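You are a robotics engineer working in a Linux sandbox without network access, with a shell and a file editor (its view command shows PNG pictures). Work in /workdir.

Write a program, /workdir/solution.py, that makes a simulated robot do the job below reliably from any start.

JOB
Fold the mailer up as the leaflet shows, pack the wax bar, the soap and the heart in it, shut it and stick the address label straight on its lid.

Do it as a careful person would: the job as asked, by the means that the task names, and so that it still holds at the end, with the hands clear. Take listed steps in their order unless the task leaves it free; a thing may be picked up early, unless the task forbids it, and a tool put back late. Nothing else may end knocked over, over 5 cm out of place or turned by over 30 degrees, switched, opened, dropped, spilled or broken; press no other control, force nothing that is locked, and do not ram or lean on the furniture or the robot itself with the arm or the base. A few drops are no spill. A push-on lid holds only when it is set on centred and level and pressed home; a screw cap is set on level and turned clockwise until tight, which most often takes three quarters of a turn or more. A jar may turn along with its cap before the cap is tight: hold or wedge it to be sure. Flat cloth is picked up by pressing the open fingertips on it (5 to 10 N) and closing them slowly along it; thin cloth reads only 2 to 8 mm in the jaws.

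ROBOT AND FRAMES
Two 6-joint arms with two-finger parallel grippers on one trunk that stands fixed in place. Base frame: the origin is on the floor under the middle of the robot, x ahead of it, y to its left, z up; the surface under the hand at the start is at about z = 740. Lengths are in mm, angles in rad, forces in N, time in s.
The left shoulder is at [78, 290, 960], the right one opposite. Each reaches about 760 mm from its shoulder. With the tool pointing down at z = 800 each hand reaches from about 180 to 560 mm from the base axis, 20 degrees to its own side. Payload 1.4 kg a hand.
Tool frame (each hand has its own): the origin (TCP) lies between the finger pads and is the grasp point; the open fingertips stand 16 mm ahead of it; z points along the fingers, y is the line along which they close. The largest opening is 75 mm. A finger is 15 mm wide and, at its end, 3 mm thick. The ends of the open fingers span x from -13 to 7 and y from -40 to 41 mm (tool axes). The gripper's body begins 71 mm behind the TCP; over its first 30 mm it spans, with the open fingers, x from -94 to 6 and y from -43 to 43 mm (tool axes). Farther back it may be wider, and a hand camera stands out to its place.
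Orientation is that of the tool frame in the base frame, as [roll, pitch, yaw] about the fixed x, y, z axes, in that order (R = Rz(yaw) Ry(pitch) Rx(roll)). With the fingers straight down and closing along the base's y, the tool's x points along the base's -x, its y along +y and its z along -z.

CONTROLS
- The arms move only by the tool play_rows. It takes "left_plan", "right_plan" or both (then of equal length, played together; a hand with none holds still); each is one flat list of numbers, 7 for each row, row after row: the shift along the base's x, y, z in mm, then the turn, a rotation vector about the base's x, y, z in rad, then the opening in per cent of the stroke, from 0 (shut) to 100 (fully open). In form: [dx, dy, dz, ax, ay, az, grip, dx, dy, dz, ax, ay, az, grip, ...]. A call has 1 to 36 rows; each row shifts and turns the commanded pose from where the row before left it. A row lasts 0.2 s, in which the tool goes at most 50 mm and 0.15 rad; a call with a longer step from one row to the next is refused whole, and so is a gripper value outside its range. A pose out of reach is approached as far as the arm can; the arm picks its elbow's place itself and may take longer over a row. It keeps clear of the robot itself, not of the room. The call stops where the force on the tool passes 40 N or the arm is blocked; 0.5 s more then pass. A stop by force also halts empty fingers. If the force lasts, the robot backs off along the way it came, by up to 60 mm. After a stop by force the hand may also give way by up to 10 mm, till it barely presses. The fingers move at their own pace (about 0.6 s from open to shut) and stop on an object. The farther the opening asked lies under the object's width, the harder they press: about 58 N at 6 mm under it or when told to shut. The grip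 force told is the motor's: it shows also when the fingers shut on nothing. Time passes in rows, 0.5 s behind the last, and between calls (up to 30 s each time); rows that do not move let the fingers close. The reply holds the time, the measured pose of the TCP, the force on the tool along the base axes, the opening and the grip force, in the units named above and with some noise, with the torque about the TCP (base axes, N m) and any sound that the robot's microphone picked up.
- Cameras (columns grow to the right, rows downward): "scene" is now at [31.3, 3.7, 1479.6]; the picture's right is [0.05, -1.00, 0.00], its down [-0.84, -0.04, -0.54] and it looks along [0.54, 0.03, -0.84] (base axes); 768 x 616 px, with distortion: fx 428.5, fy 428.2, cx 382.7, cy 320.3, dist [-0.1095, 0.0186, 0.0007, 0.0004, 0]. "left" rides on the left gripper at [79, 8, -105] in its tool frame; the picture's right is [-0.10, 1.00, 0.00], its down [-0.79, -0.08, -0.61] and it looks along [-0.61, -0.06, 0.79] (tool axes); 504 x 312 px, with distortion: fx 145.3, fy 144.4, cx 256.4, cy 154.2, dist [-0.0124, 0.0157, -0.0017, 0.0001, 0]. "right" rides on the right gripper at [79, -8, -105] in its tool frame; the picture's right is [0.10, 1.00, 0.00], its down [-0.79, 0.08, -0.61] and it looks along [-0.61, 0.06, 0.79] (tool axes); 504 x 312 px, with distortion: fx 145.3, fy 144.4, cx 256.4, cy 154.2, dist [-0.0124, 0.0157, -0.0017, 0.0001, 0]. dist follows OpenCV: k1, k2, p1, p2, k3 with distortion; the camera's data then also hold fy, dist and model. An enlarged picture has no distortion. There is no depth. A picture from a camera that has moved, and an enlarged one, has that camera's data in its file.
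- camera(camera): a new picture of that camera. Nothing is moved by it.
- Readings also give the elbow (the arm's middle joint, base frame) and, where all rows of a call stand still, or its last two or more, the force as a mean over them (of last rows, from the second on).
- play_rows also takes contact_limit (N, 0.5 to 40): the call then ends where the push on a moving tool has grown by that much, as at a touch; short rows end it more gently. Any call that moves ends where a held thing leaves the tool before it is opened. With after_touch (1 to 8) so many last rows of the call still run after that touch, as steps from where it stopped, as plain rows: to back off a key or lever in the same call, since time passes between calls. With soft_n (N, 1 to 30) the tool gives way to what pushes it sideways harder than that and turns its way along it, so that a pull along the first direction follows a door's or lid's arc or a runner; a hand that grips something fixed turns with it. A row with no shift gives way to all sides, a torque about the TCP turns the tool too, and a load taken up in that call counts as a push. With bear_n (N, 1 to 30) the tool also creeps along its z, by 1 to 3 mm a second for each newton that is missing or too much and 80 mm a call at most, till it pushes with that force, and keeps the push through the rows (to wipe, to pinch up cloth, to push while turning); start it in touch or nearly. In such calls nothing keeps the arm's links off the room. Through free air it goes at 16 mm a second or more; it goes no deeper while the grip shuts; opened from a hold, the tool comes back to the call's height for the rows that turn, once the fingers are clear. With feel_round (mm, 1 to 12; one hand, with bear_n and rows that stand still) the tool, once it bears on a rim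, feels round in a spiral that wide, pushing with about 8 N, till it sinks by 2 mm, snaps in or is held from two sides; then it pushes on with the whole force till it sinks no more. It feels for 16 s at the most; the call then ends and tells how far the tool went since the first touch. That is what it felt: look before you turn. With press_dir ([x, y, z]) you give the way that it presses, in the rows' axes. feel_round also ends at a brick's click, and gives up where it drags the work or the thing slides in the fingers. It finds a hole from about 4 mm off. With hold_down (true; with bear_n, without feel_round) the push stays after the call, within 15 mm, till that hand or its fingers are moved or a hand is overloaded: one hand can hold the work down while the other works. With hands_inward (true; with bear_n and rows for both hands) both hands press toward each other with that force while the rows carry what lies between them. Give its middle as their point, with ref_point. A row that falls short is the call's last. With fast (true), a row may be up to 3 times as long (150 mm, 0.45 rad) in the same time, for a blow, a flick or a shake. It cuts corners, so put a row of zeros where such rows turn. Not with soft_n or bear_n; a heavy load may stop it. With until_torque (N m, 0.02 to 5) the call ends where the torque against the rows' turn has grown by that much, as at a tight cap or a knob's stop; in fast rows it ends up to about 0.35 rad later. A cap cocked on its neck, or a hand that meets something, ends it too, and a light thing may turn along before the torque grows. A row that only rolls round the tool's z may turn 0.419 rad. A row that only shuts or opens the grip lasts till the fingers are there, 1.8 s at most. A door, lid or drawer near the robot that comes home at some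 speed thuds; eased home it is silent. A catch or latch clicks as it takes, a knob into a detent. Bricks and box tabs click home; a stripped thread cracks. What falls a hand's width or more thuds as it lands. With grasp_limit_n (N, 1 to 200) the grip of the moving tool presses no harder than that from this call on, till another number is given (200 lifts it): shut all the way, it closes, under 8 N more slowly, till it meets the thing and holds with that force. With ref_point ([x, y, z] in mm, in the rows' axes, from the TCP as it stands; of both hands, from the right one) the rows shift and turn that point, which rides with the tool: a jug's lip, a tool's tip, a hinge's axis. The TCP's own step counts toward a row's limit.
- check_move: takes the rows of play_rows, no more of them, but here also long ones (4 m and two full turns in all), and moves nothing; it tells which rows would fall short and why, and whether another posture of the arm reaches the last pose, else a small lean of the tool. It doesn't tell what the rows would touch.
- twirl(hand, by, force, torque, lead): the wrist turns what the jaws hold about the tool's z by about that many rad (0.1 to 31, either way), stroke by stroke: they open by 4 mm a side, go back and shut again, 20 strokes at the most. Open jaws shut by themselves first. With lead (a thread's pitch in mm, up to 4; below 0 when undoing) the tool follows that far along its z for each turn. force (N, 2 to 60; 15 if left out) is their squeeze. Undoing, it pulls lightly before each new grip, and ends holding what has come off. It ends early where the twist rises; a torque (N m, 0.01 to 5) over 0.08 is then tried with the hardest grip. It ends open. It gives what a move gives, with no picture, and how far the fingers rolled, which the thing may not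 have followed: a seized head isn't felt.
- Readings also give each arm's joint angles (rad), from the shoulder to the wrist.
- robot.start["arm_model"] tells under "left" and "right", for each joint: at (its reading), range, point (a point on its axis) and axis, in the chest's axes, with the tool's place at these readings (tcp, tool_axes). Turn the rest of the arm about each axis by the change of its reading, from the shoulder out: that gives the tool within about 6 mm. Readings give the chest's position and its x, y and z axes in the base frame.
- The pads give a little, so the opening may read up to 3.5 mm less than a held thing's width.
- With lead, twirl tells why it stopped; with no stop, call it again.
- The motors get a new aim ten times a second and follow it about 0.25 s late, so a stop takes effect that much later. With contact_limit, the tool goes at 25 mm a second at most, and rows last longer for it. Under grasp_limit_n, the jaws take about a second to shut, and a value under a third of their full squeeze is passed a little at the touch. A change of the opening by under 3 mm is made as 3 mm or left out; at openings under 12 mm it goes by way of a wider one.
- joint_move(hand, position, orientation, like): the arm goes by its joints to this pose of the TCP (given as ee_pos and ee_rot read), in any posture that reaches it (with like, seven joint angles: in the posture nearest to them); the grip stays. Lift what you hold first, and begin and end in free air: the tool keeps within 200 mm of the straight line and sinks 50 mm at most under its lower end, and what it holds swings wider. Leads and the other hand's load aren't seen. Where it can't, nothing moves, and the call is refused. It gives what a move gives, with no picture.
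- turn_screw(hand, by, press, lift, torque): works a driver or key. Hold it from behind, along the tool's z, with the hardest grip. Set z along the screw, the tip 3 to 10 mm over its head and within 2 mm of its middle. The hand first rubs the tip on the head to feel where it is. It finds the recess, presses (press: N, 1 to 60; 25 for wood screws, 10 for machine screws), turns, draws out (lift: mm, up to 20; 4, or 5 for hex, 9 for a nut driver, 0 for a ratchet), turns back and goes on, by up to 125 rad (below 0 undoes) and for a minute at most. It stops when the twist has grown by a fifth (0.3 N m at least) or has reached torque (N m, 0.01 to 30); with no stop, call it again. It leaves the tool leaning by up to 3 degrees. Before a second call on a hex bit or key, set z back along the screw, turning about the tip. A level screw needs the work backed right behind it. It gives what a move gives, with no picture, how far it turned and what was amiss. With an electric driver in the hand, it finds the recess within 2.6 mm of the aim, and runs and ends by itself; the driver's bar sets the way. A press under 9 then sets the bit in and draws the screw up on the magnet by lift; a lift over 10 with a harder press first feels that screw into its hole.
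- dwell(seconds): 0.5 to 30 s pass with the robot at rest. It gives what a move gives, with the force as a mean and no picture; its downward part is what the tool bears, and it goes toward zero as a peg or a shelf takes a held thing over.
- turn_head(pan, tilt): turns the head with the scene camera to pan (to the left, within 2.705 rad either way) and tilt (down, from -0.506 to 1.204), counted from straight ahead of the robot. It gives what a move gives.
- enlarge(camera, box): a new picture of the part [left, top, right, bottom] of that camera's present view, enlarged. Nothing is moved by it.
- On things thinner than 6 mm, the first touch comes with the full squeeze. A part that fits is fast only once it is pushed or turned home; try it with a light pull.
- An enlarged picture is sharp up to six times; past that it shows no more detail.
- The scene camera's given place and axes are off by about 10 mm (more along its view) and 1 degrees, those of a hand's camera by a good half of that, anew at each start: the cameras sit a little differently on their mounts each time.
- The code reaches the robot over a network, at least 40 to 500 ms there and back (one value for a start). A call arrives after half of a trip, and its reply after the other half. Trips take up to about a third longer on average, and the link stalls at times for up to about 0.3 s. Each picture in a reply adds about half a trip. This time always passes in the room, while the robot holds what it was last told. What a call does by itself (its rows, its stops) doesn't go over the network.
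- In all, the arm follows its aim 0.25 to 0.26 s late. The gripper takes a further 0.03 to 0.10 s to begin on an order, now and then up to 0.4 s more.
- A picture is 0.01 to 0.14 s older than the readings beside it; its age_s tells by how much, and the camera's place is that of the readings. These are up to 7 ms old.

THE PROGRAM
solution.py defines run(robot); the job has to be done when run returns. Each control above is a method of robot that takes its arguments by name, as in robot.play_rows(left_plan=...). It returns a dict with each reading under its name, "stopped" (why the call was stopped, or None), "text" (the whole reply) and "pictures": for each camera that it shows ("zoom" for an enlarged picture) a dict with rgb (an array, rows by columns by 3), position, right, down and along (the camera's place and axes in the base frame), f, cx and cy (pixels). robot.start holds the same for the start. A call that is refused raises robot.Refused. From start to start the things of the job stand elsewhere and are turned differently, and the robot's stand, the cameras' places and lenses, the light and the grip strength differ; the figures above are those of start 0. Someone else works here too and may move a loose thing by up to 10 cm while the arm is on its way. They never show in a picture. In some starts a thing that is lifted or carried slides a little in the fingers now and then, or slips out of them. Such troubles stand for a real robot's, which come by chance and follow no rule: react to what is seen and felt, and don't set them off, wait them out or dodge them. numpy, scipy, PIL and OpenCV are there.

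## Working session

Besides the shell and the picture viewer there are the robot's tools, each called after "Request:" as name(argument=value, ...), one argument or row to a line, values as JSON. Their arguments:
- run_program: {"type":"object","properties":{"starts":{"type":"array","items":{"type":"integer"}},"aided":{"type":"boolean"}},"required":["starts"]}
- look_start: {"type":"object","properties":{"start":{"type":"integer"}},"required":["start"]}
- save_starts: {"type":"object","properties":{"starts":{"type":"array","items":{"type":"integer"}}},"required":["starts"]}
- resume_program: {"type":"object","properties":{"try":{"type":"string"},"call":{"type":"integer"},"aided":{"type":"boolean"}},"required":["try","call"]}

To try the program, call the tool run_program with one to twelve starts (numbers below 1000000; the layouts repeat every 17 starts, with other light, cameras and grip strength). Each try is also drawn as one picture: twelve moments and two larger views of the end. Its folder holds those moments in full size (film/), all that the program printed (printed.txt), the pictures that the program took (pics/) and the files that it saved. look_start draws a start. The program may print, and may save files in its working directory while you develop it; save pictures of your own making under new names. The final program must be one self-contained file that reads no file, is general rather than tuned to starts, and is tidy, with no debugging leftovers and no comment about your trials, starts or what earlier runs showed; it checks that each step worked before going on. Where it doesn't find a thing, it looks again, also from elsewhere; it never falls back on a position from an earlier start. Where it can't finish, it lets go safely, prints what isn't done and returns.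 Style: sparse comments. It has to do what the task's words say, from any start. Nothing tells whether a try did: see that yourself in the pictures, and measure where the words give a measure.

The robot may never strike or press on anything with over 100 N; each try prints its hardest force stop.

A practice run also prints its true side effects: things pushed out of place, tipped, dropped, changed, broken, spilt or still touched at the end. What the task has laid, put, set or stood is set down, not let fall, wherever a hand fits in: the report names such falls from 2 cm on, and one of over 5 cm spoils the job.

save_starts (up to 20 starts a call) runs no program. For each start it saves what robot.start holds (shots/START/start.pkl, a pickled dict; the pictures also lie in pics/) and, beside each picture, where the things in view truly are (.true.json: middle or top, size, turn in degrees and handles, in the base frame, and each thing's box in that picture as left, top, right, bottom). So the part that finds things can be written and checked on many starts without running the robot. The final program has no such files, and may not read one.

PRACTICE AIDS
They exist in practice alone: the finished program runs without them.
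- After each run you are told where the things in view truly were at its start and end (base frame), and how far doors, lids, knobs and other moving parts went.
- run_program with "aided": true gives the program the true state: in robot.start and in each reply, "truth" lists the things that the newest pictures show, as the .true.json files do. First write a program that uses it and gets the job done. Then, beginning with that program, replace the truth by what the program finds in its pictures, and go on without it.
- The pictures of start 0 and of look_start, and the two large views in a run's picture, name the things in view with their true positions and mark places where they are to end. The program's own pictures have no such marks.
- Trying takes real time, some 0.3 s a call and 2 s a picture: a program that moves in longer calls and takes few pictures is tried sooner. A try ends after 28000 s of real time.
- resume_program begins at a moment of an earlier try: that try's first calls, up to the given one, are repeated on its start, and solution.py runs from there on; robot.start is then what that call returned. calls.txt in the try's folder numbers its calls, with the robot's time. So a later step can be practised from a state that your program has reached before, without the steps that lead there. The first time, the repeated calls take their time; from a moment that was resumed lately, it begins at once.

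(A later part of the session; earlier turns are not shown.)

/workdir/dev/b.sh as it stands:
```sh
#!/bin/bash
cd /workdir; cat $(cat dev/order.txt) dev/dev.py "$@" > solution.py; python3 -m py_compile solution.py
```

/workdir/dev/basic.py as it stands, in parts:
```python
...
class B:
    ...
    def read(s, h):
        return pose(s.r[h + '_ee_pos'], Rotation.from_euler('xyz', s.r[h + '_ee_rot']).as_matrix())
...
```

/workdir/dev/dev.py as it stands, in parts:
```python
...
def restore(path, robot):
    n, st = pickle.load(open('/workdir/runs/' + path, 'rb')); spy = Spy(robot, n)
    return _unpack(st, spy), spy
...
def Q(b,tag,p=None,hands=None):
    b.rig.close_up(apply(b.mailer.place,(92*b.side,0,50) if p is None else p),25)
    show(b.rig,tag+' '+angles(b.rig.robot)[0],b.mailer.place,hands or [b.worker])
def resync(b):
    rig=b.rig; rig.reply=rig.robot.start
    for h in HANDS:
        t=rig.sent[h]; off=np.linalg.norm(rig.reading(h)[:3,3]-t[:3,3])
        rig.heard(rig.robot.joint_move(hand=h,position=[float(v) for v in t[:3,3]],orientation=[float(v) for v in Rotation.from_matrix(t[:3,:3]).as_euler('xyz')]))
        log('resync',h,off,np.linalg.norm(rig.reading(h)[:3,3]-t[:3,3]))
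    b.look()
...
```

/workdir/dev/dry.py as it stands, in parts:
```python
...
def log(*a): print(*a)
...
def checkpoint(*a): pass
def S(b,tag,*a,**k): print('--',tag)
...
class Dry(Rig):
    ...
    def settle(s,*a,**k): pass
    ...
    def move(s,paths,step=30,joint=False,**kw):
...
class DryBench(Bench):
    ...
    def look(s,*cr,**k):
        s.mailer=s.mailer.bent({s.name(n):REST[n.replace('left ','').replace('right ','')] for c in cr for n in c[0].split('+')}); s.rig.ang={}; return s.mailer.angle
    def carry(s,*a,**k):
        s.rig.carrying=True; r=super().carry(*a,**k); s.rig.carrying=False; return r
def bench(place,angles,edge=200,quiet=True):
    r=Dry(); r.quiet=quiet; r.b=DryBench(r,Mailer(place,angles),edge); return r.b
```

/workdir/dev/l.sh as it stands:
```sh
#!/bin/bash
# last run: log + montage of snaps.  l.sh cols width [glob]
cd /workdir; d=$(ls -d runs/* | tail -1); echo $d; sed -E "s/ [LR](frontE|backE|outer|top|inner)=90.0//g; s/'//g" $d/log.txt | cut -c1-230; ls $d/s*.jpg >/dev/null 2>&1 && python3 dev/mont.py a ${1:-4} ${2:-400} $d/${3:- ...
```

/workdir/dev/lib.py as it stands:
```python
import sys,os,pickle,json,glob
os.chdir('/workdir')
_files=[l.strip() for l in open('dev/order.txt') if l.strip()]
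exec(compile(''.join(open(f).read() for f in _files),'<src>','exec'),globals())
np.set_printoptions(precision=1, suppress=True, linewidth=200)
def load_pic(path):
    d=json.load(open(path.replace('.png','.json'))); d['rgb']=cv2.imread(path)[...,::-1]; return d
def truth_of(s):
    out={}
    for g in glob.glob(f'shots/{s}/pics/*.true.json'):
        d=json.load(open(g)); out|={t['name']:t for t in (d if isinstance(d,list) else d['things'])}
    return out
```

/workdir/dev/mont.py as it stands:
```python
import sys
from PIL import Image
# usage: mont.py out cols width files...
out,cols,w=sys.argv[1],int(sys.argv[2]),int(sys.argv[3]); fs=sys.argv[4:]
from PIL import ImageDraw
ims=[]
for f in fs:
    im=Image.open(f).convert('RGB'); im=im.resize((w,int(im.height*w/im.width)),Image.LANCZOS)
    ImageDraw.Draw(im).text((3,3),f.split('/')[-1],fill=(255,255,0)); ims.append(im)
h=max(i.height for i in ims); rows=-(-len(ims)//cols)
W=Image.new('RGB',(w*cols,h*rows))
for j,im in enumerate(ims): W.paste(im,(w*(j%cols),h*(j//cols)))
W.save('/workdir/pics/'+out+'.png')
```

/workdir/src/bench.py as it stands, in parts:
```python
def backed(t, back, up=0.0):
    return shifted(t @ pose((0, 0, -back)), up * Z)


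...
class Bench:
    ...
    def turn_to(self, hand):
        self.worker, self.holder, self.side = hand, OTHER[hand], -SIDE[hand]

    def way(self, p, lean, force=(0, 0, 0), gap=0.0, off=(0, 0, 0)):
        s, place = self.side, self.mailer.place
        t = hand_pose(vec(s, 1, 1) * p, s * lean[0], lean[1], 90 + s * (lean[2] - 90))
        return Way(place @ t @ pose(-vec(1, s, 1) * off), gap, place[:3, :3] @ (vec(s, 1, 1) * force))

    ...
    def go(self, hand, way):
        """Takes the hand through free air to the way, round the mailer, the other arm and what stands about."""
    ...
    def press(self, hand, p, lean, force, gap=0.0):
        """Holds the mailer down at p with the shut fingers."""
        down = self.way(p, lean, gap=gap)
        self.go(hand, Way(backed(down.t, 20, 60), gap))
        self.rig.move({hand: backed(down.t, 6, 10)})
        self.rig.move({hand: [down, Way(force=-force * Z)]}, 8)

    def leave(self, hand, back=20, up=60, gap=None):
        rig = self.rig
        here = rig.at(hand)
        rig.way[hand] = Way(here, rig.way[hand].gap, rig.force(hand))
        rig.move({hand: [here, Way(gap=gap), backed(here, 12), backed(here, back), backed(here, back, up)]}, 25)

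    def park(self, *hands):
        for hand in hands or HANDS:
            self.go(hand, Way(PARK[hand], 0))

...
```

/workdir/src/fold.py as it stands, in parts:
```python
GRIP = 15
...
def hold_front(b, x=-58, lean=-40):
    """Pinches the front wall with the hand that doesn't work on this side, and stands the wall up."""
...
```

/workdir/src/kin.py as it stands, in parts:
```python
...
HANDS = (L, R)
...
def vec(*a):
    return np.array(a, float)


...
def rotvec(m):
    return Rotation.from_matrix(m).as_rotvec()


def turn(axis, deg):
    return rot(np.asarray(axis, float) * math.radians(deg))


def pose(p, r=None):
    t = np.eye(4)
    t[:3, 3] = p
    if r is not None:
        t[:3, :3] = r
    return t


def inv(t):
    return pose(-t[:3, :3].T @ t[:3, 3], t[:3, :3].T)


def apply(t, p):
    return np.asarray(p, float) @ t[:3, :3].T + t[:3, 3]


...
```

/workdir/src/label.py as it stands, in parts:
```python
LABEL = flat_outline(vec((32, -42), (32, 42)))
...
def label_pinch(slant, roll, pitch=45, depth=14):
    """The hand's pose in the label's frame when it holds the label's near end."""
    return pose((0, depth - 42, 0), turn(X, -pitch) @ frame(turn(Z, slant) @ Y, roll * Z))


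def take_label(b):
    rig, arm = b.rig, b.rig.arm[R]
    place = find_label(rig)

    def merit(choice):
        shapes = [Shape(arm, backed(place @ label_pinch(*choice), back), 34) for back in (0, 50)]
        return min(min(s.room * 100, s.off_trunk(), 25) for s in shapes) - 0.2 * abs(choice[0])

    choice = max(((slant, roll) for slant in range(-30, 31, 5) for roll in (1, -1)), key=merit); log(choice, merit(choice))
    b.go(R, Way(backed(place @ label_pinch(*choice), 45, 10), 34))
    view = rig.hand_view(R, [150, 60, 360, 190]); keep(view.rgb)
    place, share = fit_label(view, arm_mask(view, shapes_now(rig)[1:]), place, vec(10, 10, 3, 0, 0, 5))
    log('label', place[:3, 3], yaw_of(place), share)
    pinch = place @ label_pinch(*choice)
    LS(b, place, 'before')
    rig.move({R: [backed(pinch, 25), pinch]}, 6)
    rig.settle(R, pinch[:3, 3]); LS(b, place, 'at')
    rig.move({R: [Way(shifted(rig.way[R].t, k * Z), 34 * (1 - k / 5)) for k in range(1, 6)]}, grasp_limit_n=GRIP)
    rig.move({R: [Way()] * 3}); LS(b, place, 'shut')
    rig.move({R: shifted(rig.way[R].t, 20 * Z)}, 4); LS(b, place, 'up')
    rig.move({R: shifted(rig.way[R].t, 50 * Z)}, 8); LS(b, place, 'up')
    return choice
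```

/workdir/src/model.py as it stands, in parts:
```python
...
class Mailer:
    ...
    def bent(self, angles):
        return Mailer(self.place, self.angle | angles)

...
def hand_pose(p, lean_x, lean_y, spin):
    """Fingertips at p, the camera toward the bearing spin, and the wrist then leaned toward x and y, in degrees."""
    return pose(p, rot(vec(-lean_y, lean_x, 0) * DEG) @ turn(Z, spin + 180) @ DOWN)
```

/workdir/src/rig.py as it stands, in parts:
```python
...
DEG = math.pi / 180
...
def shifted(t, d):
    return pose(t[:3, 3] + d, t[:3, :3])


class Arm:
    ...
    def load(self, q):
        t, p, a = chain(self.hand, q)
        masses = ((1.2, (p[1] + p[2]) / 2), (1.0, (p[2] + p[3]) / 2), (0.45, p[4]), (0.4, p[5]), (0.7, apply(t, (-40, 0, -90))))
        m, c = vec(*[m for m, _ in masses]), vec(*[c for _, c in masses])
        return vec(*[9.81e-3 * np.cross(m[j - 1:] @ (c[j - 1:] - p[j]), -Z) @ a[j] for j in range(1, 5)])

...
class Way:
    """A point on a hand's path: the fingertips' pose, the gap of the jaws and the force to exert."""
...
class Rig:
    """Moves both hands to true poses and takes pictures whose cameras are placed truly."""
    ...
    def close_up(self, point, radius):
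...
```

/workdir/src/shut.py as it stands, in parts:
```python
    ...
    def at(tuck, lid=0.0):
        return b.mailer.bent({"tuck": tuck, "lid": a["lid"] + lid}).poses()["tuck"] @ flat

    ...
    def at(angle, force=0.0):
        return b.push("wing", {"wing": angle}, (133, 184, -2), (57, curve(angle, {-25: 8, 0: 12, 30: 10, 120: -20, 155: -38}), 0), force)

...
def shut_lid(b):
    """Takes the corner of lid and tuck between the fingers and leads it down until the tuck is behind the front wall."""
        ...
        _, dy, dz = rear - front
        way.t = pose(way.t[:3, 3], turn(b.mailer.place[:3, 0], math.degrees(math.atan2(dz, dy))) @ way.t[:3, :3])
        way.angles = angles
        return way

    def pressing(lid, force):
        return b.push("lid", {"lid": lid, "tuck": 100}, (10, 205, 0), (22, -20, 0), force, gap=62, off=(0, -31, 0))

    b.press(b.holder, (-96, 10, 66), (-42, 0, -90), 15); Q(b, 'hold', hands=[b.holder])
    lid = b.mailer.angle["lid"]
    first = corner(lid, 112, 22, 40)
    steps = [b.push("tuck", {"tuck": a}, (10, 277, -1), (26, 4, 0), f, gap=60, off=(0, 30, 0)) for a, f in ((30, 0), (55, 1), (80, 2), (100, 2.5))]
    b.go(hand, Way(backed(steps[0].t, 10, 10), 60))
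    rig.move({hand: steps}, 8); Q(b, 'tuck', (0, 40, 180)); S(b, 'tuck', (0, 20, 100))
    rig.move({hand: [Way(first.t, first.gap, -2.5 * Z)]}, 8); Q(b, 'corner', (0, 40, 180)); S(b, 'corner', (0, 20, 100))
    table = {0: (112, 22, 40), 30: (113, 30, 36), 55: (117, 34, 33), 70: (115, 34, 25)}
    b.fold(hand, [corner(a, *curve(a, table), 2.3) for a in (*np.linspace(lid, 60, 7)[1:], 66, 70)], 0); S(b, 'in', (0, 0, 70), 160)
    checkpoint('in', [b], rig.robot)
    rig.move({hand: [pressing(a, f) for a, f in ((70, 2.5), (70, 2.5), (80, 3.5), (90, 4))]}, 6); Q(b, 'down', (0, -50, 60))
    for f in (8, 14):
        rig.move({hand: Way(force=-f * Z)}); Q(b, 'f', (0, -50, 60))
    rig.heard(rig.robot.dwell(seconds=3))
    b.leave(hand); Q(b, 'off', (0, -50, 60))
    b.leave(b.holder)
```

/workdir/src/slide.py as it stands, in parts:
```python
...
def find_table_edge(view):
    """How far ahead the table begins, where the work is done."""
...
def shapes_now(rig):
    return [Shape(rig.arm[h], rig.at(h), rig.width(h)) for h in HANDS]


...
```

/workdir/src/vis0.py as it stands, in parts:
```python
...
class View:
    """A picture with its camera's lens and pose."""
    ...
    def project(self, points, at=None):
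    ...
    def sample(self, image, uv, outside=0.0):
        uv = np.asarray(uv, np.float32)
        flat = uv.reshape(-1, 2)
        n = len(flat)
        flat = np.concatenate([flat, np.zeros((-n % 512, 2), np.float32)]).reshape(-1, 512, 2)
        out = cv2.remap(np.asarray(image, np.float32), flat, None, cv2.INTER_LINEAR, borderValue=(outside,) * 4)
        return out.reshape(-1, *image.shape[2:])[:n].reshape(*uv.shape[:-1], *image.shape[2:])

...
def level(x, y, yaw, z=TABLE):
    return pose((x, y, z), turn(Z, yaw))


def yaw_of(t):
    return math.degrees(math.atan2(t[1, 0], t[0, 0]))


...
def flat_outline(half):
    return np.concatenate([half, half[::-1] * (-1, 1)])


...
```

View /workdir/pics/a.png

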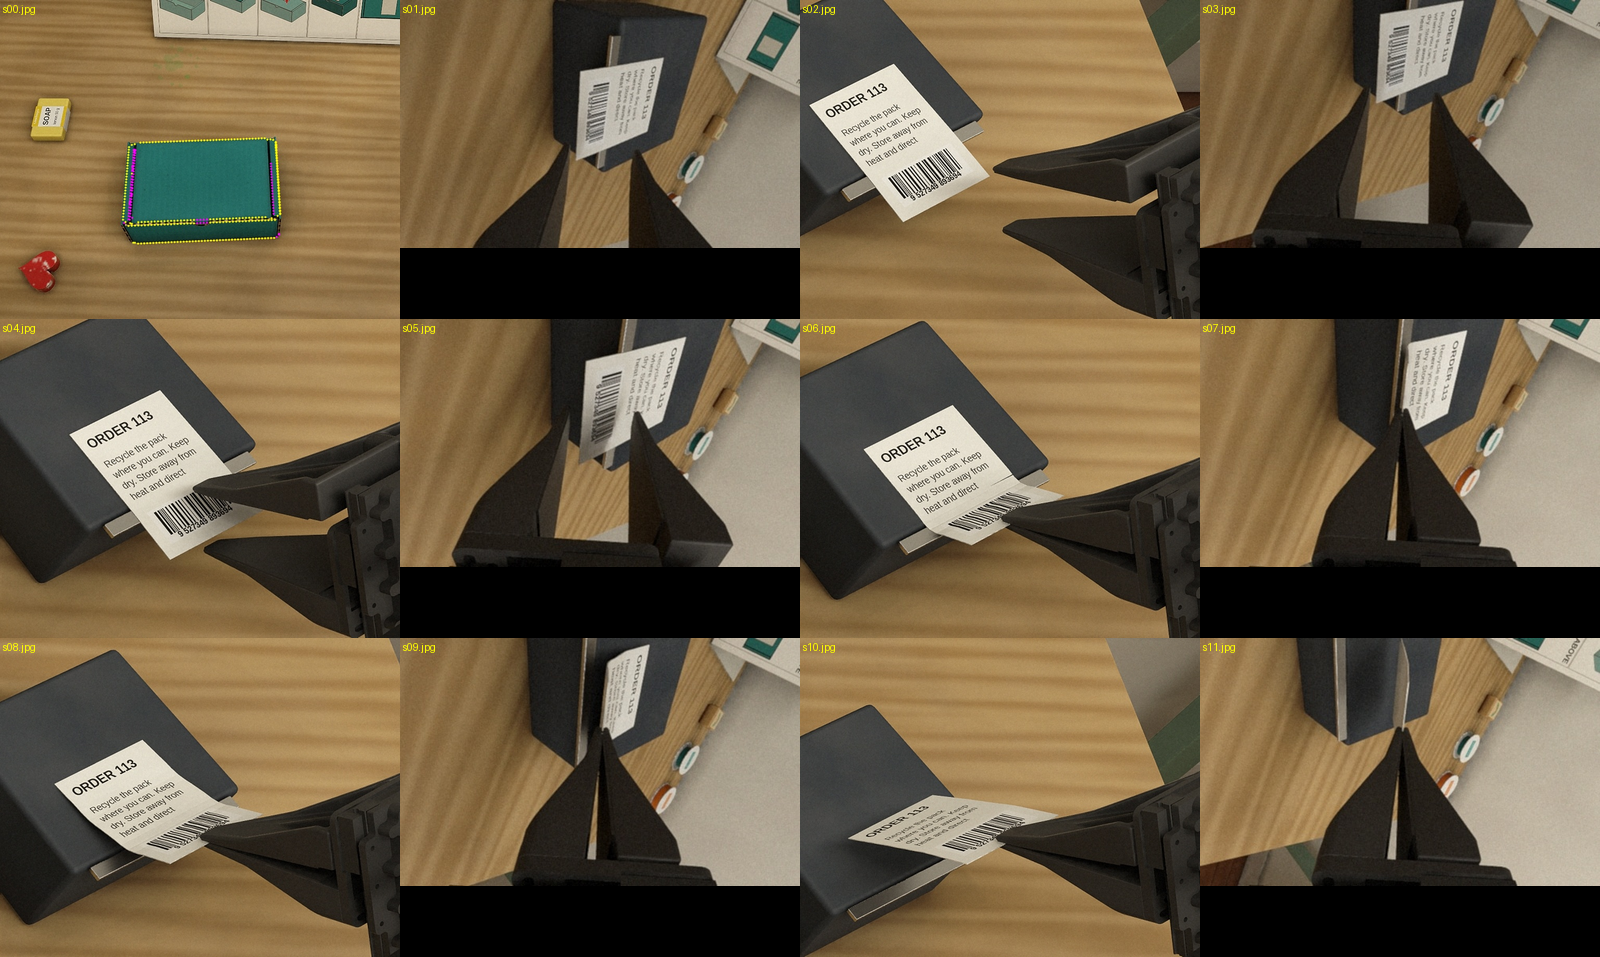

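```bash
cd /workdir && python3 - <<'E'
s=open('src/label.py').read()
i=s.index("    LS(b, place, 'before')")
s=s[:i]+'''    rig.move({R: [backed(pinch, 25), pinch]}, 6)
    rig.settle(R, pinch[:3, 3])
    low = rig.way[R].t
    rig.move({R: [Way(shifted(low, 12 * s * Z), 34 * (1 - s)) for s in (0.2, 0.4, 0.6, 0.8, 1, 1, 1)]}, grasp_limit_n=GRIP)
    rig.move({R: [shifted(low, 30 * Z), shifted(low, 90 * Z)]}, 6); LS(b, place, 'up', False)
    return inv(label_pinch(*choice, 0, 9))


def stick_label(b, held):
    rig = b.rig
    goal = b.mailer.place @ pose((20, 0, 64))

    def hanging(up, pitch=32):
        return goal @ pose((0, 42, up), turn(X, -pitch)) @ pose((0, -42, 0)) @ inv(held)

    def lying(up=0.0, back=0.0):
        return goal @ pose((0, -16 - back, up), turn(X, -28)) @ pose((0, 16, 0)) @ inv(held)

    def finger(x, y, up=0.0, force=0.0):
        return Way(goal @ hand_pose((x, y, up), -30, 8, 170), 0, -force * Z)

    b.go(R, Way(hanging(20), 0))
    view = rig.close_up(goal[:3, 3] + 30 * Z, 130)
    seen, share = fit_label(view, arm_mask(view, shapes_now(rig)), rig.at(R) @ held, vec(5, 5, 1, 4, 1, 5)); keep(view.rgb)
    log('in hand', share, (inv(rig.at(R) @ held) @ seen)[:3, 3], rotvec((inv(rig.at(R) @ held) @ seen)[:3, :3]) / DEG)
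    held = inv(rig.at(R)) @ seen
    rig.move({R: [hanging(8), hanging(0)]}, 4); LS(b, goal, 'touch', False)
    rig.move({R: lying(1)}, 4); LS(b, goal, 'lying', False)
    b.go(L, Way(backed(finger(0, 22).t, 20, 30), 0))
    rig.move({L: [finger(0, 22, 6), finger(0, 22), finger(0, 22, 0, 7)]}, 6); LS(b, goal, 'pressed', False)
    end = rig.way[R].t
    rig.move({R: [Way(end @ pose((0, 6 * np.sign(end[2, 1]), 0)), 14)] * 3}); LS(b, goal, 'open', False)
    rig.move({R: [shifted(rig.way[R].t, -back * goal[:3, 1] + up * Z) for back, up in ((25, 0), (50, 30))]}, 4); LS(b, goal, 'off', False)
    b.park(R)
    rig.move({L: [finger(0, -36, 0, 5), finger(0, -36, 10)]}, 8)
    for x in (-22, 22):
        rig.move({L: [finger(x, 34, 10), finger(x, 34), finger(x, 34, 0, 5), finger(x, -36, 0, 5), finger(x, -36), finger(x, -36, 10)]}, 10)
    b.leave(L); b.park(L); LS(b, goal, 'done', False); S(b, 'end', rad=150)
'''
open('src/label.py','w').write(s)
s=open('src/shut.py').read()
s=s.replace("    b.press(b.holder, (-96, 10, 66), (-42, 0, -90), 15); Q(b, 'hold', hands=[b.holder])\n","").replace("    b.leave(b.holder)\n","    b.mailer = b.mailer.bent({'lid': 91, 'tuck': 89})\n")
s=s.replace("; Q(b, 'tuck', (0, 40, 180)); S(b, 'tuck', (0, 20, 100))","").replace("; S(b, 'corner', (0, 20, 100))","").replace("; S(b, 'in', (0, 0, 70), 160)\n    checkpoint('in', [b], rig.robot)","")
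open('src/shut.py','w').write(s)
E
cat > dev/d3.py <<'E'
exec(open('/workdir/dev/dry.py').read())
def LS(b,p,tag,*a): print('--',tag)
def keep(*a): pass
def fit_label(v,h,p,*a): return p,1
def arm_mask(*a): pass
class V: rgb=0
Dry.close_up=lambda *a:V
A={'back':89,'front':89,'tuck':40}|{h+' '+n:90 for h in HANDS for n in ('front ear','back ear','outer','top','inner','wing')}
st=[float(v) for v in sys.argv[1:4]]
for k,ch in enumerate(((0,1),(15,1),(-10,-1))):
    b=bench(level(*st),A); rig=b.rig; b.turn_to(L)
    if k==0: shut_lid(b); b.park()
    b.mailer=b.mailer.bent({'lid':91,'tuck':89}); rig.ang={}
    print('=====',ch); stick_label(b,inv(label_pinch(*ch,0,9)))
E
python3 dev/d3.py 385 50 -60 | grep -v '^--'
```

```text
===== (0, 1)
in hand 1 [0. 0. 0.] [0. 0. 0.]
go right 3 0.0
===== (15, 1)
in hand 1 [0. 0. 0.] [0. 0. 0.]
R[ 20 -28  78] q[ 36  34 148 -66  80  93]  R:front -1
go right 3 0.0
===== (-10, -1)
in hand 1 [0. 0. 0.] [0. 0. 0.]
R[ 20 -53  78] q[ 68  34 138 -44 132 -67]  R trunk -4
go right 21 0.0
```

```bash
cd /workdir && python3 dev/d3.py 395 45 -60 | grep -v '^--'; cat > dev/e29.py <<'E'
def run(robot):
    (b,),robot=restore('057_start4/cp_W.pkl',robot); resync(b); b.mailer.angle['lid']=0; b.mailer.angle['tuck']=40
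    hold_front(b,-45); b.carry(R,level(395,45,-60)); b.leave(R,30,40,gap=36); b.park(R); b.look(('lid',-10,20)); b.mailer.angle['tuck']=40
    shut_lid(b); b.park(); b.look()
    checkpoint('C',[b],robot)
    held=take_label(b)
    checkpoint('L',[b,held],robot)
    stick_label(b,held)
E
dev/b.sh dev/e29.py
```

```text
===== (0, 1)
in hand 1 [0. 0. 0.] [0. 0. 0.]
go right 3 0.0
===== (15, 1)
in hand 1 [0. 0. 0.] [0. 0. 0.]
R[ 20 -28  78] q[ 34  35 147 -65  79  92]  R:front -1
go right 3 0.0
===== (-10, -1)
in hand 1 [0. 0. 0.] [0. 0. 0.]
R[ 20 -53  78] q[ 66  34 139 -46 131 -69]  R trunk -0
go right 20 0.0
R[ 237 -310  242] q[ -4 -10 109  82  81 -40] J R room -2
```

Request:
resume_program(
  try="runs/057_start4",
  call=494,
  aided=true,
)

```text
start 4: the program ran to its end; ended at 945 s after 65 calls; force stops 0; side effects: none; picture: runs/062_start4/film.png
truly, at the start (base frame, mm): mailer middle [386.0, -65.0, 741.0], turned -15.0 degrees; wax bar middle [228.0, 450.0, 748.0], turned -87.0 degrees; mailer inside top [387.0, -61.0, 743.0], turned -15.0 degrees; soap middle [506.0, 306.0, 748.0], turned 0.0 degrees; heart middle [272.0, 283.0, 748.0], turned 176.0 degrees; address label middle [385.0, -379.0, 815.0], turned -63.0 degrees; mailer front wall middle [364.0, -153.0, 741.0], turned to 0.0 degrees (shut 90.0, open 0.0); mailer left lid wing middle [325.0, 137.0, 741.0], turned to 0.0 degrees (shut 90.0, open 0.0); mailer left front ear middle [247.0, -121.0, 741.0], turned to -0.0 degrees (shut 90.0, open 0.0); mailer left outer wall middle [261.0, -33.0, 741.0], turned to -0.0 degrees (shut 90.0, open 0.0); mailer tuck flap middle [453.0, 191.0, 741.0], turned to -0.0 degrees (shut 90.0, open 0.0); mailer left wall top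 middle [227.0, -24.0, 741.0], turned to 0.0 degrees (shut 90.0, open 0.0); mailer lid middle [431.0, 109.0, 741.0], turned to -0.0 degrees (shut 90.0, open 0.0); mailer back wall middle [409.0, 23.0, 741.0], turned to -0.0 degrees (shut 90.0, open 0.0); mailer left inner wall middle [194.0, -15.0, 741.0], turned to 0.0 degrees (shut 90.0, open 0.0); mailer left back ear middle [291.0, 52.0, 741.0], turned to 0.0 degrees (shut 90.0, open 0.0)
truly, at the end (base frame, mm): mailer middle [320.0, -2.0, 741.0], turned -54.0 degrees; wax bar middle [228.0, 450.0, 748.0], turned -87.0 degrees; mailer inside top [323.0, 1.0, 743.0], turned -54.0 degrees; soap middle [506.0, 306.0, 748.0], turned 0.0 degrees; heart middle [272.0, 283.0, 748.0], turned 176.0 degrees; address label middle [347.0, -21.0, 805.0], turned -56.0 degrees; label feeder middle [422.0, -361.0, 777.0], turned -63.0 degrees; mailer left wall top middle [264.0, 75.0, 805.0], turned to 80.7 degrees (shut 90.0, open 0.0); mailer left outer wall middle [262.0, 78.0, 773.0], turned to 89.6 degrees (shut 90.0, open 0.0); mailer right wall top middle [376.0, -78.0, 804.0], turned to 93.4 degrees (shut 90.0, open 0.0); mailer left inner wall middle [266.0, 72.0, 775.0], turned to 98.5 degrees (shut 90.0, open 0.0); mailer left lid wing middle [269.0, 69.0, 779.0], turned to 89.1 degrees (shut 90.0, open 0.0); mailer right outer wall middle [378.0, -81.0, 773.0], turned to 89.6 degrees (shut 90.0, open 0.0); mailer right lid wing middle [372.0, -72.0, 779.0], turned to 89.0 degrees (shut 90.0, open 0.0); mailer right inner wall middle [374.0, -75.0, 773.0], turned to 85.9 degrees (shut 90.0, open 0.0)
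truly, parts that move: mailer front wall turns from 90 (shut) to 0 (open) degrees: 0 at the start, 0 to 89.8 on the way, 89.2 at the end; mailer left lid wing turns from 90 (shut) to 0 (open) degrees: 0 at the start, 0 to 89.1 on the way, 89.1 at the end; mailer left front ear turns from 90 (shut) to 0 (open) degrees: -0 at the start, -0 to 89.5 on the way, 89.5 at the end; mailer left outer wall turns from 90 (shut) to 0 (open) degrees: -0 at the start, -0 to 89.6 on the way, 89.6 at the end; mailer tuck flap turns from 90 (shut) to 0 (open) degrees: -0 at the start, -0 to 121.9 on the way, 88.5 at the end; mailer left wall top turns from 90 (shut) to 0 (open) degrees: 0 at the start, 0 to 80.8 on the way, 80.7 at the end; mailer lid turns from 90 (shut) to 0 (open) degrees: -0 at the start, -1.3 to 91.3 on the way, 91.1 at the end; mailer back wall turns from 90 (shut) to 0 (open) degrees: -0 at the start, -0 to 91.2 on the way, 91.2 at the end
```

```bash
cd /workdir && dev/l.sh 5 330 | cut -c1-200 | tail -32
```

```text
   STOP 512 stopped in row 3 (left hand): the held thing left the tool; the commanded pose is now the measured one
   STOP 513 stopped in row 4 (left hand): the held thing left the tool; the commanded pose is now the measured one
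   STOP 515 stopped in row 2 (left hand): the held thing left the tool; the commanded pose is now the measured one
   STOP 516 stopped in row 1 (left hand): the held thing left the tool; the commanded pose is now the measured one
518 down tuck flap=88 lid=91 Llid wing=89 Rlid wing=89 @=(405, 57, 741, -57, 0) L[-11.4 -50.5  55.1] e[-3.4  1.3 -1.9] f[-0.4 -0.7 -3.1] g62.2
520 f  L[-10.9 -50.4  54.9] e[-3.   1.4 -2.2] f[-0.5 -1.  -6.9] g62.4
522 f  L[-11.9 -48.6  54.2] e[-4.   3.3 -2.8] f[ -0.9  -1.4 -12.3] g62.5
525 off @=(405, 56, 741, -57, 0) L[-19.2 -55.3 132.7] e[-0.8  0.8  0.9] f[ 0.3  0.2 -0.4] g62.2
look 0.41 [394.9 54.3 -57.7] front=89.2 back=88.8 lid=91.0 tuck=89.0 Lwing=84.3 Rwing=87.3 
CHECKPOINT C call 528 t 883.3
label [ 370.1 -379.3  815. ] -64.11 0.93 0.98
(0, 1) 25.0
label [ 367.9 -382.   818.1] -64.26 1.0
538   snap 4  Router=90 Rinner=86
538 up [([379.0, -380.0, 881.0], -63.0, 50, [849.0, 912.0])] R[  0.3 -26.2  92. ] e[0.2 1.9 0.1] f[-0.1 -1.2  1.1] g0.0
CHECKPOINT L call 538 t 897.8
in hand 0.94 [-2.  -7.5  2.2] [-4.1 -0.1  9.2]
542   snap 6  @=(401, 64, 741, -56, 0)
542 touch [([430.0, 46.0, 823.0], -58.0, 23, [806.0, 840.0])] R[ -1.8 -17.3  31.2] e[ 0.3 -0.1 -1. ] f[ 0.2 -0.6  0.3] g0.1
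544   snap 7  @=(402, 64, 742, -56, 0)
544 lying [([429.0, 45.0, 810.0], -58.0, 2, [804.0, 816.0])] R[ -2.5 -21.9   7.3] e[-0.4  4.1  5.5] f[-0.2 -1.3 -0.3] g0.1
547   snap 8  @=(401, 64, 741, -56, 0)
547 pressed [([428.0, 45.0, 809.0], -58.0, 2, [804.0, 815.0])] R[ -2.5 -22.3   6.9] e[-0.4  3.8  5. ] f[-0.2 -1.2 -0.4] g0.1
549   snap 9  
549 open [([428.0, 44.0, 807.0], -58.0, 2, [803.0, 810.0])] R[ -0.7 -20.5   7.9] e[1.5 3.1 0.6] f[ 0.2 -3.8  1.5] g14.2
551   snap 10  RfrontE=90
551 off [([427.0, 44.0, 805.0], -58.0, 2, [803.0, 807.0])] R[ -0.8 -73.1  36.2] e[ 1.3  0.5 -1.1] f[ 0.2 -1.4  0.7] g14.2
go right 3 0.0
558   snap 11  @=(320, -2, 741, -54, 0)
558 done [([347.0, -21.0, 805.0], -56.0, 2, [804.0, 807.0])] R[ 325.2 -399.7  155.8] e[ 2.1  0.8 -0.2] f[-0.2  0.1  0. ] g0.0
558 end L[-417.1   80.9  219.4] e[ 0.1  0.3 -0.7] f[0.2 0.  0.5] g0.0 R[ 345.2 -399.7  219.8] e[ 2.1  0.8 -0.2] f[-0.2  0.1  0. ] g0.0
559   snap 12  
```

View /workdir/pics/a.png

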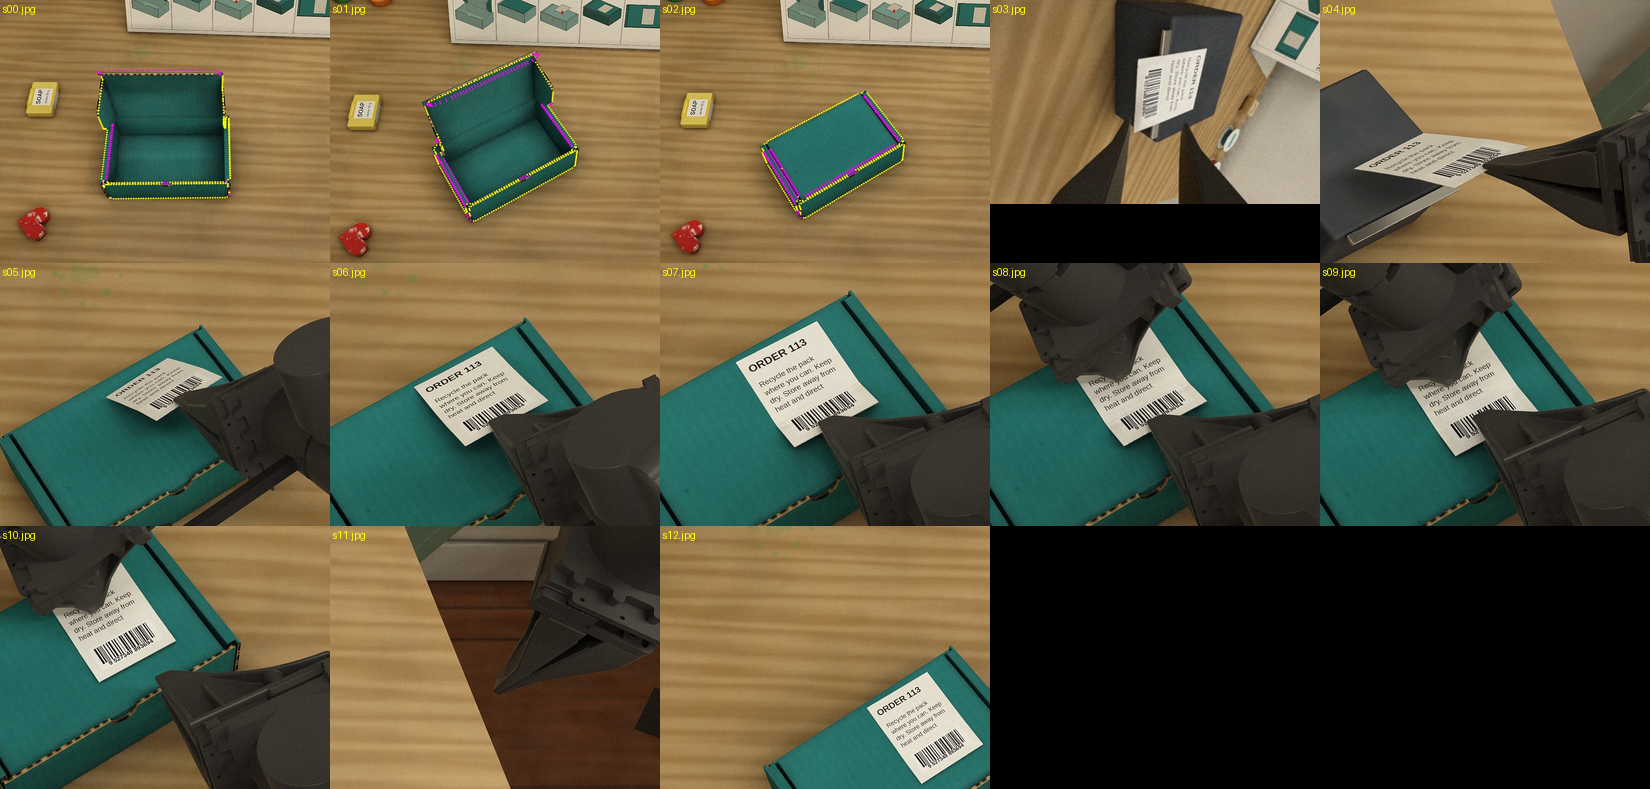

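```bash
cd /workdir
cat > /tmp/t3.py <<'E'
exec(open('/workdir/dev/lib.py').read())
ims=[]
for s in range(17):
    tr=truth_of(s); v=View(pickle.load(open(f'shots/{s}/start.pkl','rb'))['pictures']['scene'])
    out=[]
    for n in ('wax bar','soap','heart'):
        t=tr.get(n)
        if t is None: out.append(n+' ?'); continue
        x,y,_=t['centre']; az=math.degrees(math.atan2(y-300,x-60))
        out.append(f"{n[:4]}({x:.0f},{y:.0f}) r{math.hypot(x-60,y-300):.0f} a{(t['yaw']-az+90)%180-90:.0f}"+('' if t['size'] in([90,41,16],[68,47,16],[51,46,16]) else str(t['size'])))
    print(s,find_table_edge(v),*out)
    xs,ys=np.meshgrid(np.arange(860,140,-3.),np.arange(720,0,-3.),indexing='ij')
    im=np.uint8(v.sample(v.rgb,v.project(np.stack([xs,ys,0*xs+740],-1))))
    for y in (300,400,500,600): im[::4,(720-y)//3]=255
    for x in (300,400,500,600): im[(860-x)//3,::4]=255
    ims.append(im)
ims.append(0*im)
cv2.imwrite('pics/a.png',np.vstack([np.hstack(ims[i:i+6]) for i in (0,6,12)])[...,::-1])
E
python3 /tmp/t3.py
```

```text
0 241.0 wax (322,362) r269 a51 soap(368,249) r312 a-22 hear(612,395) r560 a-42
1 282.4 wax (554,331) r495 a-67 soap(393,353) r337 a-86 hear(680,166) r634 a16
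2 202.0 wax (430,287) r370 a76 soap(629,174) r583 a7 hear(536,133) r504 a-48
3 177.39999999999998 wax (366,154) r339 a-19 soap(351,308) r291 a-61 hear(606,190) r557 a-4
4 181.0 wax (228,450) r225 a51 soap(506,306) r446 a-1 hear(272,283) r213 a1
5 229.0 wax (506,145) r472 a10 soap(401,175) r363 a66 hear(485,307) r425 a-1
6 232.0 wax (430,254) r373 a68 soap(452,426) r412 a-48 hear(585,244) r528 a-59
7 187.0 wax (244,293) r184 a45 soap(425,130) r403 a-79 hear(386,315) r326 a44
8 187.0 wax (229,258) r174 a-12 soap(326,401) r285 a-46 hear(485,354) r428 a-16
9 288.4 wax (411,388) r362 a-84 soap(561,380) r507 a-60 hear(442,232) r388 a0
10 223.0 wax (503,406) r456 a8 soap(525,119) r499 a-13 hear(564,238) r508 a26
11 232.0 wax (390,103) r384 a-55 soap(401,226) r349 a9 hear(596,194) r546 a-36
12 288.4 wax (403,400) r357 a81 soap(519,449) r483 a50 hear(590,315) r530 a-80
13 253.0 wax (414,265) r356 a-52 soap(477,155) r441 a40 hear(550,289) r490 a-53
14 268.0 wax (442,260) r384 a-30 soap(588,295) r528 a31 hear(567,209) r515 a-3
15 268.0 wax (375,274) r316 a39 soap(558,378) r504 a36 hear(648,253) r590 a-11
16 210.39999999999998 wax (362,147) r339 a55 soap(234,158) r225 a-44 hear(501,98) r485 a-82
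```

View /workdir/pics/a.png

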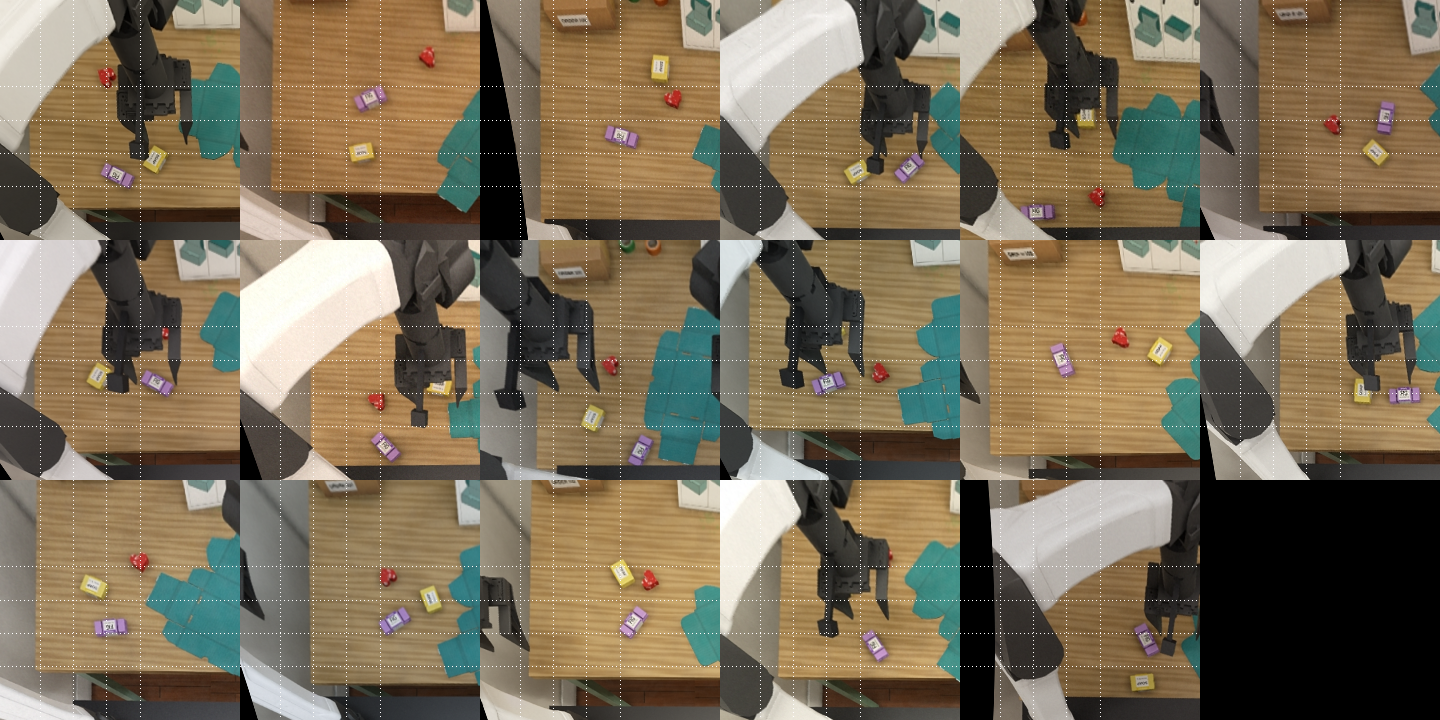

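```bash
cd /workdir && cat > /tmp/t4.py <<'E'
exec(open('/workdir/dev/lib.py').read())
f=sorted(glob.glob('runs/060_start6/pics/*zoom*.png')); print(f)
v=View(load_pic(f[-2]))
l=np.log(v.rgb+8.); u=l[...,0]-l[...,1]; w=l[...,2]-l[...,1]; u-=np.median(u[v.wood]); w-=np.median(w[v.wood])
g=np.mgrid[-45:45.1:.25,-45:45.1:.25,:1]; g=np.moveaxis(g,0,-1)[:,:,0]
T=level(585,244,115,754)
m=v.sample(np.float32(u>0.45),v.project(apply(T,g)))>.5
c=np.argwhere(ndimage.binary_fill_holes(m)).mean(0)/4-45; T=T@pose((*c,0)); print(c)
im=np.uint8(v.sample(v.rgb,v.project(apply(T,g)))); im=np.ascontiguousarray(im.transpose(1,0,2)[::-1]); im[::40,::3]=255; im[::3,::40]=255
cv2.imwrite('pics/a.png',np.hstack([im[...,::-1],cv2.resize(np.uint8(np.clip(np.dstack([w*200+128,0*u+128,u*200+128]),0,255)),(450,361))]))
print(apply(inv(T),v.pose[:3,3]))
E
python3 /tmp/t4.py
```

```text
['runs/060_start6/pics/006_zoom.png', 'runs/060_start6/pics/008_zoom.png', 'runs/060_start6/pics/011_zoom.png', 'runs/060_start6/pics/014_zoom.png', 'runs/060_start6/pics/017_zoom.png']
[ 0.7 17.1]
[ 59.5 578.7 729. ]
```

View /workdir/pics/a.png

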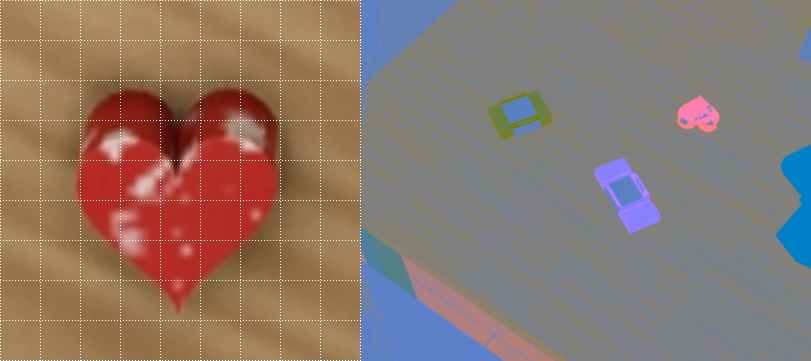

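```bash
cd /workdir && cat > src/goods.py <<'E'


HEART = vec(*[(25.5 * math.sin(t) ** 3, 4 + 1.59 * np.dot((13, -5, -2, -1), np.cos(t * np.arange(1, 5)))) for t in np.linspace(0, 2 * math.pi, 32)])
GOODS = {"wax bar": flat_outline(vec((45, -20.5), (45, 20.5))), "soap": flat_outline(vec((34, -23.5), (34, 23.5))), "heart": HEART}
# Where the jaws take each thing: their middle in its frame, the bearing across them, and the width between them.
GRASPS = {"wax bar": [(0, 0, 0, 41)], "soap": [(0, 0, 0, 47)], "heart": [(0, 9, 90, 51), (-6.5, 3.3, 46, 45), (6.5, 3.3, -46, 45)]}
THICK = 16.0


def colours(view):
    """Masks of each thing's colour, of its paper band and of the bare table, told apart by how they differ from the table."""
    r, g, b = np.log(np.moveaxis(cv2.GaussianBlur(view.rgb, (3, 3), 0), -1, 0) + 8.0)
    u, v = (d - np.median(d[view.wood] if view.wood.any() else d) for d in (r - g, b - g))
    own = {"wax bar": (v > 0.5) & (v + 2 * u > 0.45) & (u < 0.2), "soap": (u < -0.04) & (u > -0.35) & (v < -0.13), "heart": u > 0.4}
    return own, (v > 0.2) & (np.abs(u + 0.2) < 0.2), (np.abs(u) < 0.1) & (np.abs(v) < 0.13) | view.teal


def find_good(view, hidden, name, near, reach):
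    """The thing's place within reach of the point near on the level where it lies, or None."""
    own, paper, bare = colours(view)
    vote = np.where(own[name], 1.0, np.where(bare | np.any(list(own.values()), 0), -1.0, 0.3 * paper)) * (1 - hidden)
    cell, k = 1.5, 46

    def ground(image, middle, n):
        grid = middle + cell * np.moveaxis(np.mgrid[-n:n + 1, -n:n + 1, :1], 0, -1)[:, :, 0]
        return grid, view.sample(image, view.project(grid))

    grid, seen = ground(own[name] * (1 - hidden), near + THICK / 2 * Z, int(reach / cell))
    seen = cv2.GaussianBlur(seen, (0, 0), 15)
    middle = grid[np.unravel_index(seen.argmax(), seen.shape)]
    grid, seen = ground(vote, middle, k + 26)
    ray = middle - view.pose[:3, 3]
    best = (0, None)
    for yaw in range(0, 360 if name == "heart" else 180, 3):
        shape = np.zeros((2 * k + 1,) * 2, np.uint8)
        for z in np.linspace(-0.45, 0.45, 4) * THICK:
            outline = GOODS[name] @ turn(Z, yaw)[:2, :2].T + z * ray[:2] / ray[2]
            cv2.fillPoly(shape, [np.int32((outline / cell + k)[:, ::-1] * 16)], 1, shift=4)
        score = cv2.matchTemplate(seen, np.float32(shape), cv2.TM_CCORR)
        i, j = np.unravel_index(score.argmax(), score.shape)
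        best = max(best, (score[i, j], level(*grid[i + k, j + k, :2], yaw, near[2])), key=lambda b: b[0])
    share = best[0] * cell ** 2 / cv2.contourArea(np.float32(GOODS[name]))
    log('good', name, share, best[1] is not None and (best[1][:2, 3], round(yaw_of(best[1]))))
    return best[1] if share > 0.3 else None
E
cat > /tmp/t5.py <<'E'
exec(open('/workdir/dev/lib.py').read()); exec(open('/workdir/src/goods.py').read())
last=[]
def log(*a): last[:]=a
for s in range(17):
    st=pickle.load(open(f'shots/{s}/start.pkl','rb')); tr=truth_of(s); out=[]
    class Rb: start=st
    rig=Rig(Rb); t0=time.time()
    for cam in ('scene','left'):
      v=View(st['pictures'][cam]); hid=arm_mask(v,shapes_now(rig)) if cam=='scene' else np.zeros((v.h,v.w),np.float32)
      for n in GOODS:
        p=find_good(v,hid,n,vec(460,300,740),300); t=tr.get(n); per=360 if n=='heart' else 180
        out.append(f"{last[2]:.2f}"+('      -      ' if p is None else f"({p[0,3]-t['centre'][0]:3.0f},{p[1,3]-t['centre'][1]:3.0f},{(yaw_of(p)-t['yaw']+per/2)%per-per/2:4.0f})"))
      out.append('|')
    print(s,*out,round(time.time()-t0,1))
E
python3 /tmp/t5.py
```

```text
0 0.81(  9,  2,  -1) 0.41(431,-135, -62) 0.36(-491,-434, 131) | 0.77( 16,-14,  -1) 0.64( 18,-12,  -2) 0.95( 32,-22, -28) | 0.8
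1 0.82(  5, -4,   0) 0.64(  7, -0,  -4) 1.21(  2, -6,  -4) | 0.00      -       0.54( -6, 20,  -1) 0.00      -       | 0.8
2 0.87( 16,  6,  -2) 0.74( 22,  6,  -1) 1.26( 17,  4,   1) | 0.61(-14, -5,  -8) 0.00      -       1.27(-25, -1,   1) | 0.8
3 0.56(-11, -2,  -3) 0.61( -8, -4,  -1) 0.36(-485,-229, -84) | 0.76( -0, 10,   3) 0.63(-10, 10,   5) 1.30( -4, 26,   0) | 0.8
4 0.35(-107,-489,  -3) 0.00      -       1.14( -4, 28,  -5) | 0.22      -       0.31( 16, 10,   3) 1.00(  6, -1,  -2) | 0.8
5 0.78( -4, 17,   0) 0.74( -1, 17,   2) 1.10( -4, 16,   0) | 0.73( -7,-20,  -6) 0.53( -8, -8,  -4) 0.81(  4,-22,  99) | 0.8
6 0.59( -3, -6,  -1) 0.45( -6,-10,   6) 0.36(-434,-218, -34) | 0.61( 21, -5,  -1) 0.63( 22,  2,   0) 1.34( 36, -1,  -4) | 0.8
7 0.71( -6,-12,   2) 0.11      -       1.14( -8,-14,   1) | 0.83(  2, -2,  -1) 0.56( 14,-14,  -4) 1.35( 10, -6,   1) | 0.8
8 0.80( -4,-21,  -1) 0.63( -2,-23,   1) 1.11( -6,-24,   0) | 0.74( -4, -6,   2) 0.59( -4,  1,   4) 1.19( -2,  3,   0) | 0.8
9 0.31( 14,  4,   1) 0.35(-440,-419, -39) 1.23( 14,  2,  -2) | 0.77( -8, 26,   1) 0.41(  8, 40,  51) 1.16(  0, 26,   1) | 0.8
10 0.81( -7,  4,   3) 0.62( -4,  1,   1) 1.26( -5,  4,  -1) | 0.41(-50,-18,   0) 0.00      -       0.01      -       | 0.8
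11 0.40(  2,  5,  -4) 0.40(  4,  4,   0) 0.36(-475,-233,  56) | 0.83( 24,-25,  -7) 0.47( 41,-18,  -3) 1.49( 64,-47, -16) | 0.7
12 0.82( 12,-16,  -1) 0.85( 16,-16,  -5) 1.24( 14,-18,   3) | 0.72(-26,-24,  -4) 0.57(-36,-20, -32) 0.00      -       | 0.8
13 0.76( 19,-10,   1) 0.67( 19, -8,   0) 1.15( 20,-12,  -3) | 0.73( 19, -4,   1) 0.30      -       1.22( 15,  0, 117) | 0.8
14 0.77(-12, -2,   0) 0.72(-14, -4,   0) 1.22(-14, -4,   1) | 0.64(-14, -5,   0) 0.08      -       0.00      -       | 0.8
15 0.70(-16,-20,   2) 0.34(-437,-417,  36) 0.29      -       | 0.75(-20, 26,   2) 0.64(-24, 28,   0) 1.04(-38, 29,  -2) | 0.8
16 0.61( 16, 12,  -1) 0.78( 18, 13,  -4) 0.36(-380,-137, -64) | 0.66(-14,-32,   5) 0.61(-11,-40,   2) 1.19(-12,-20,   5) | 0.8
```

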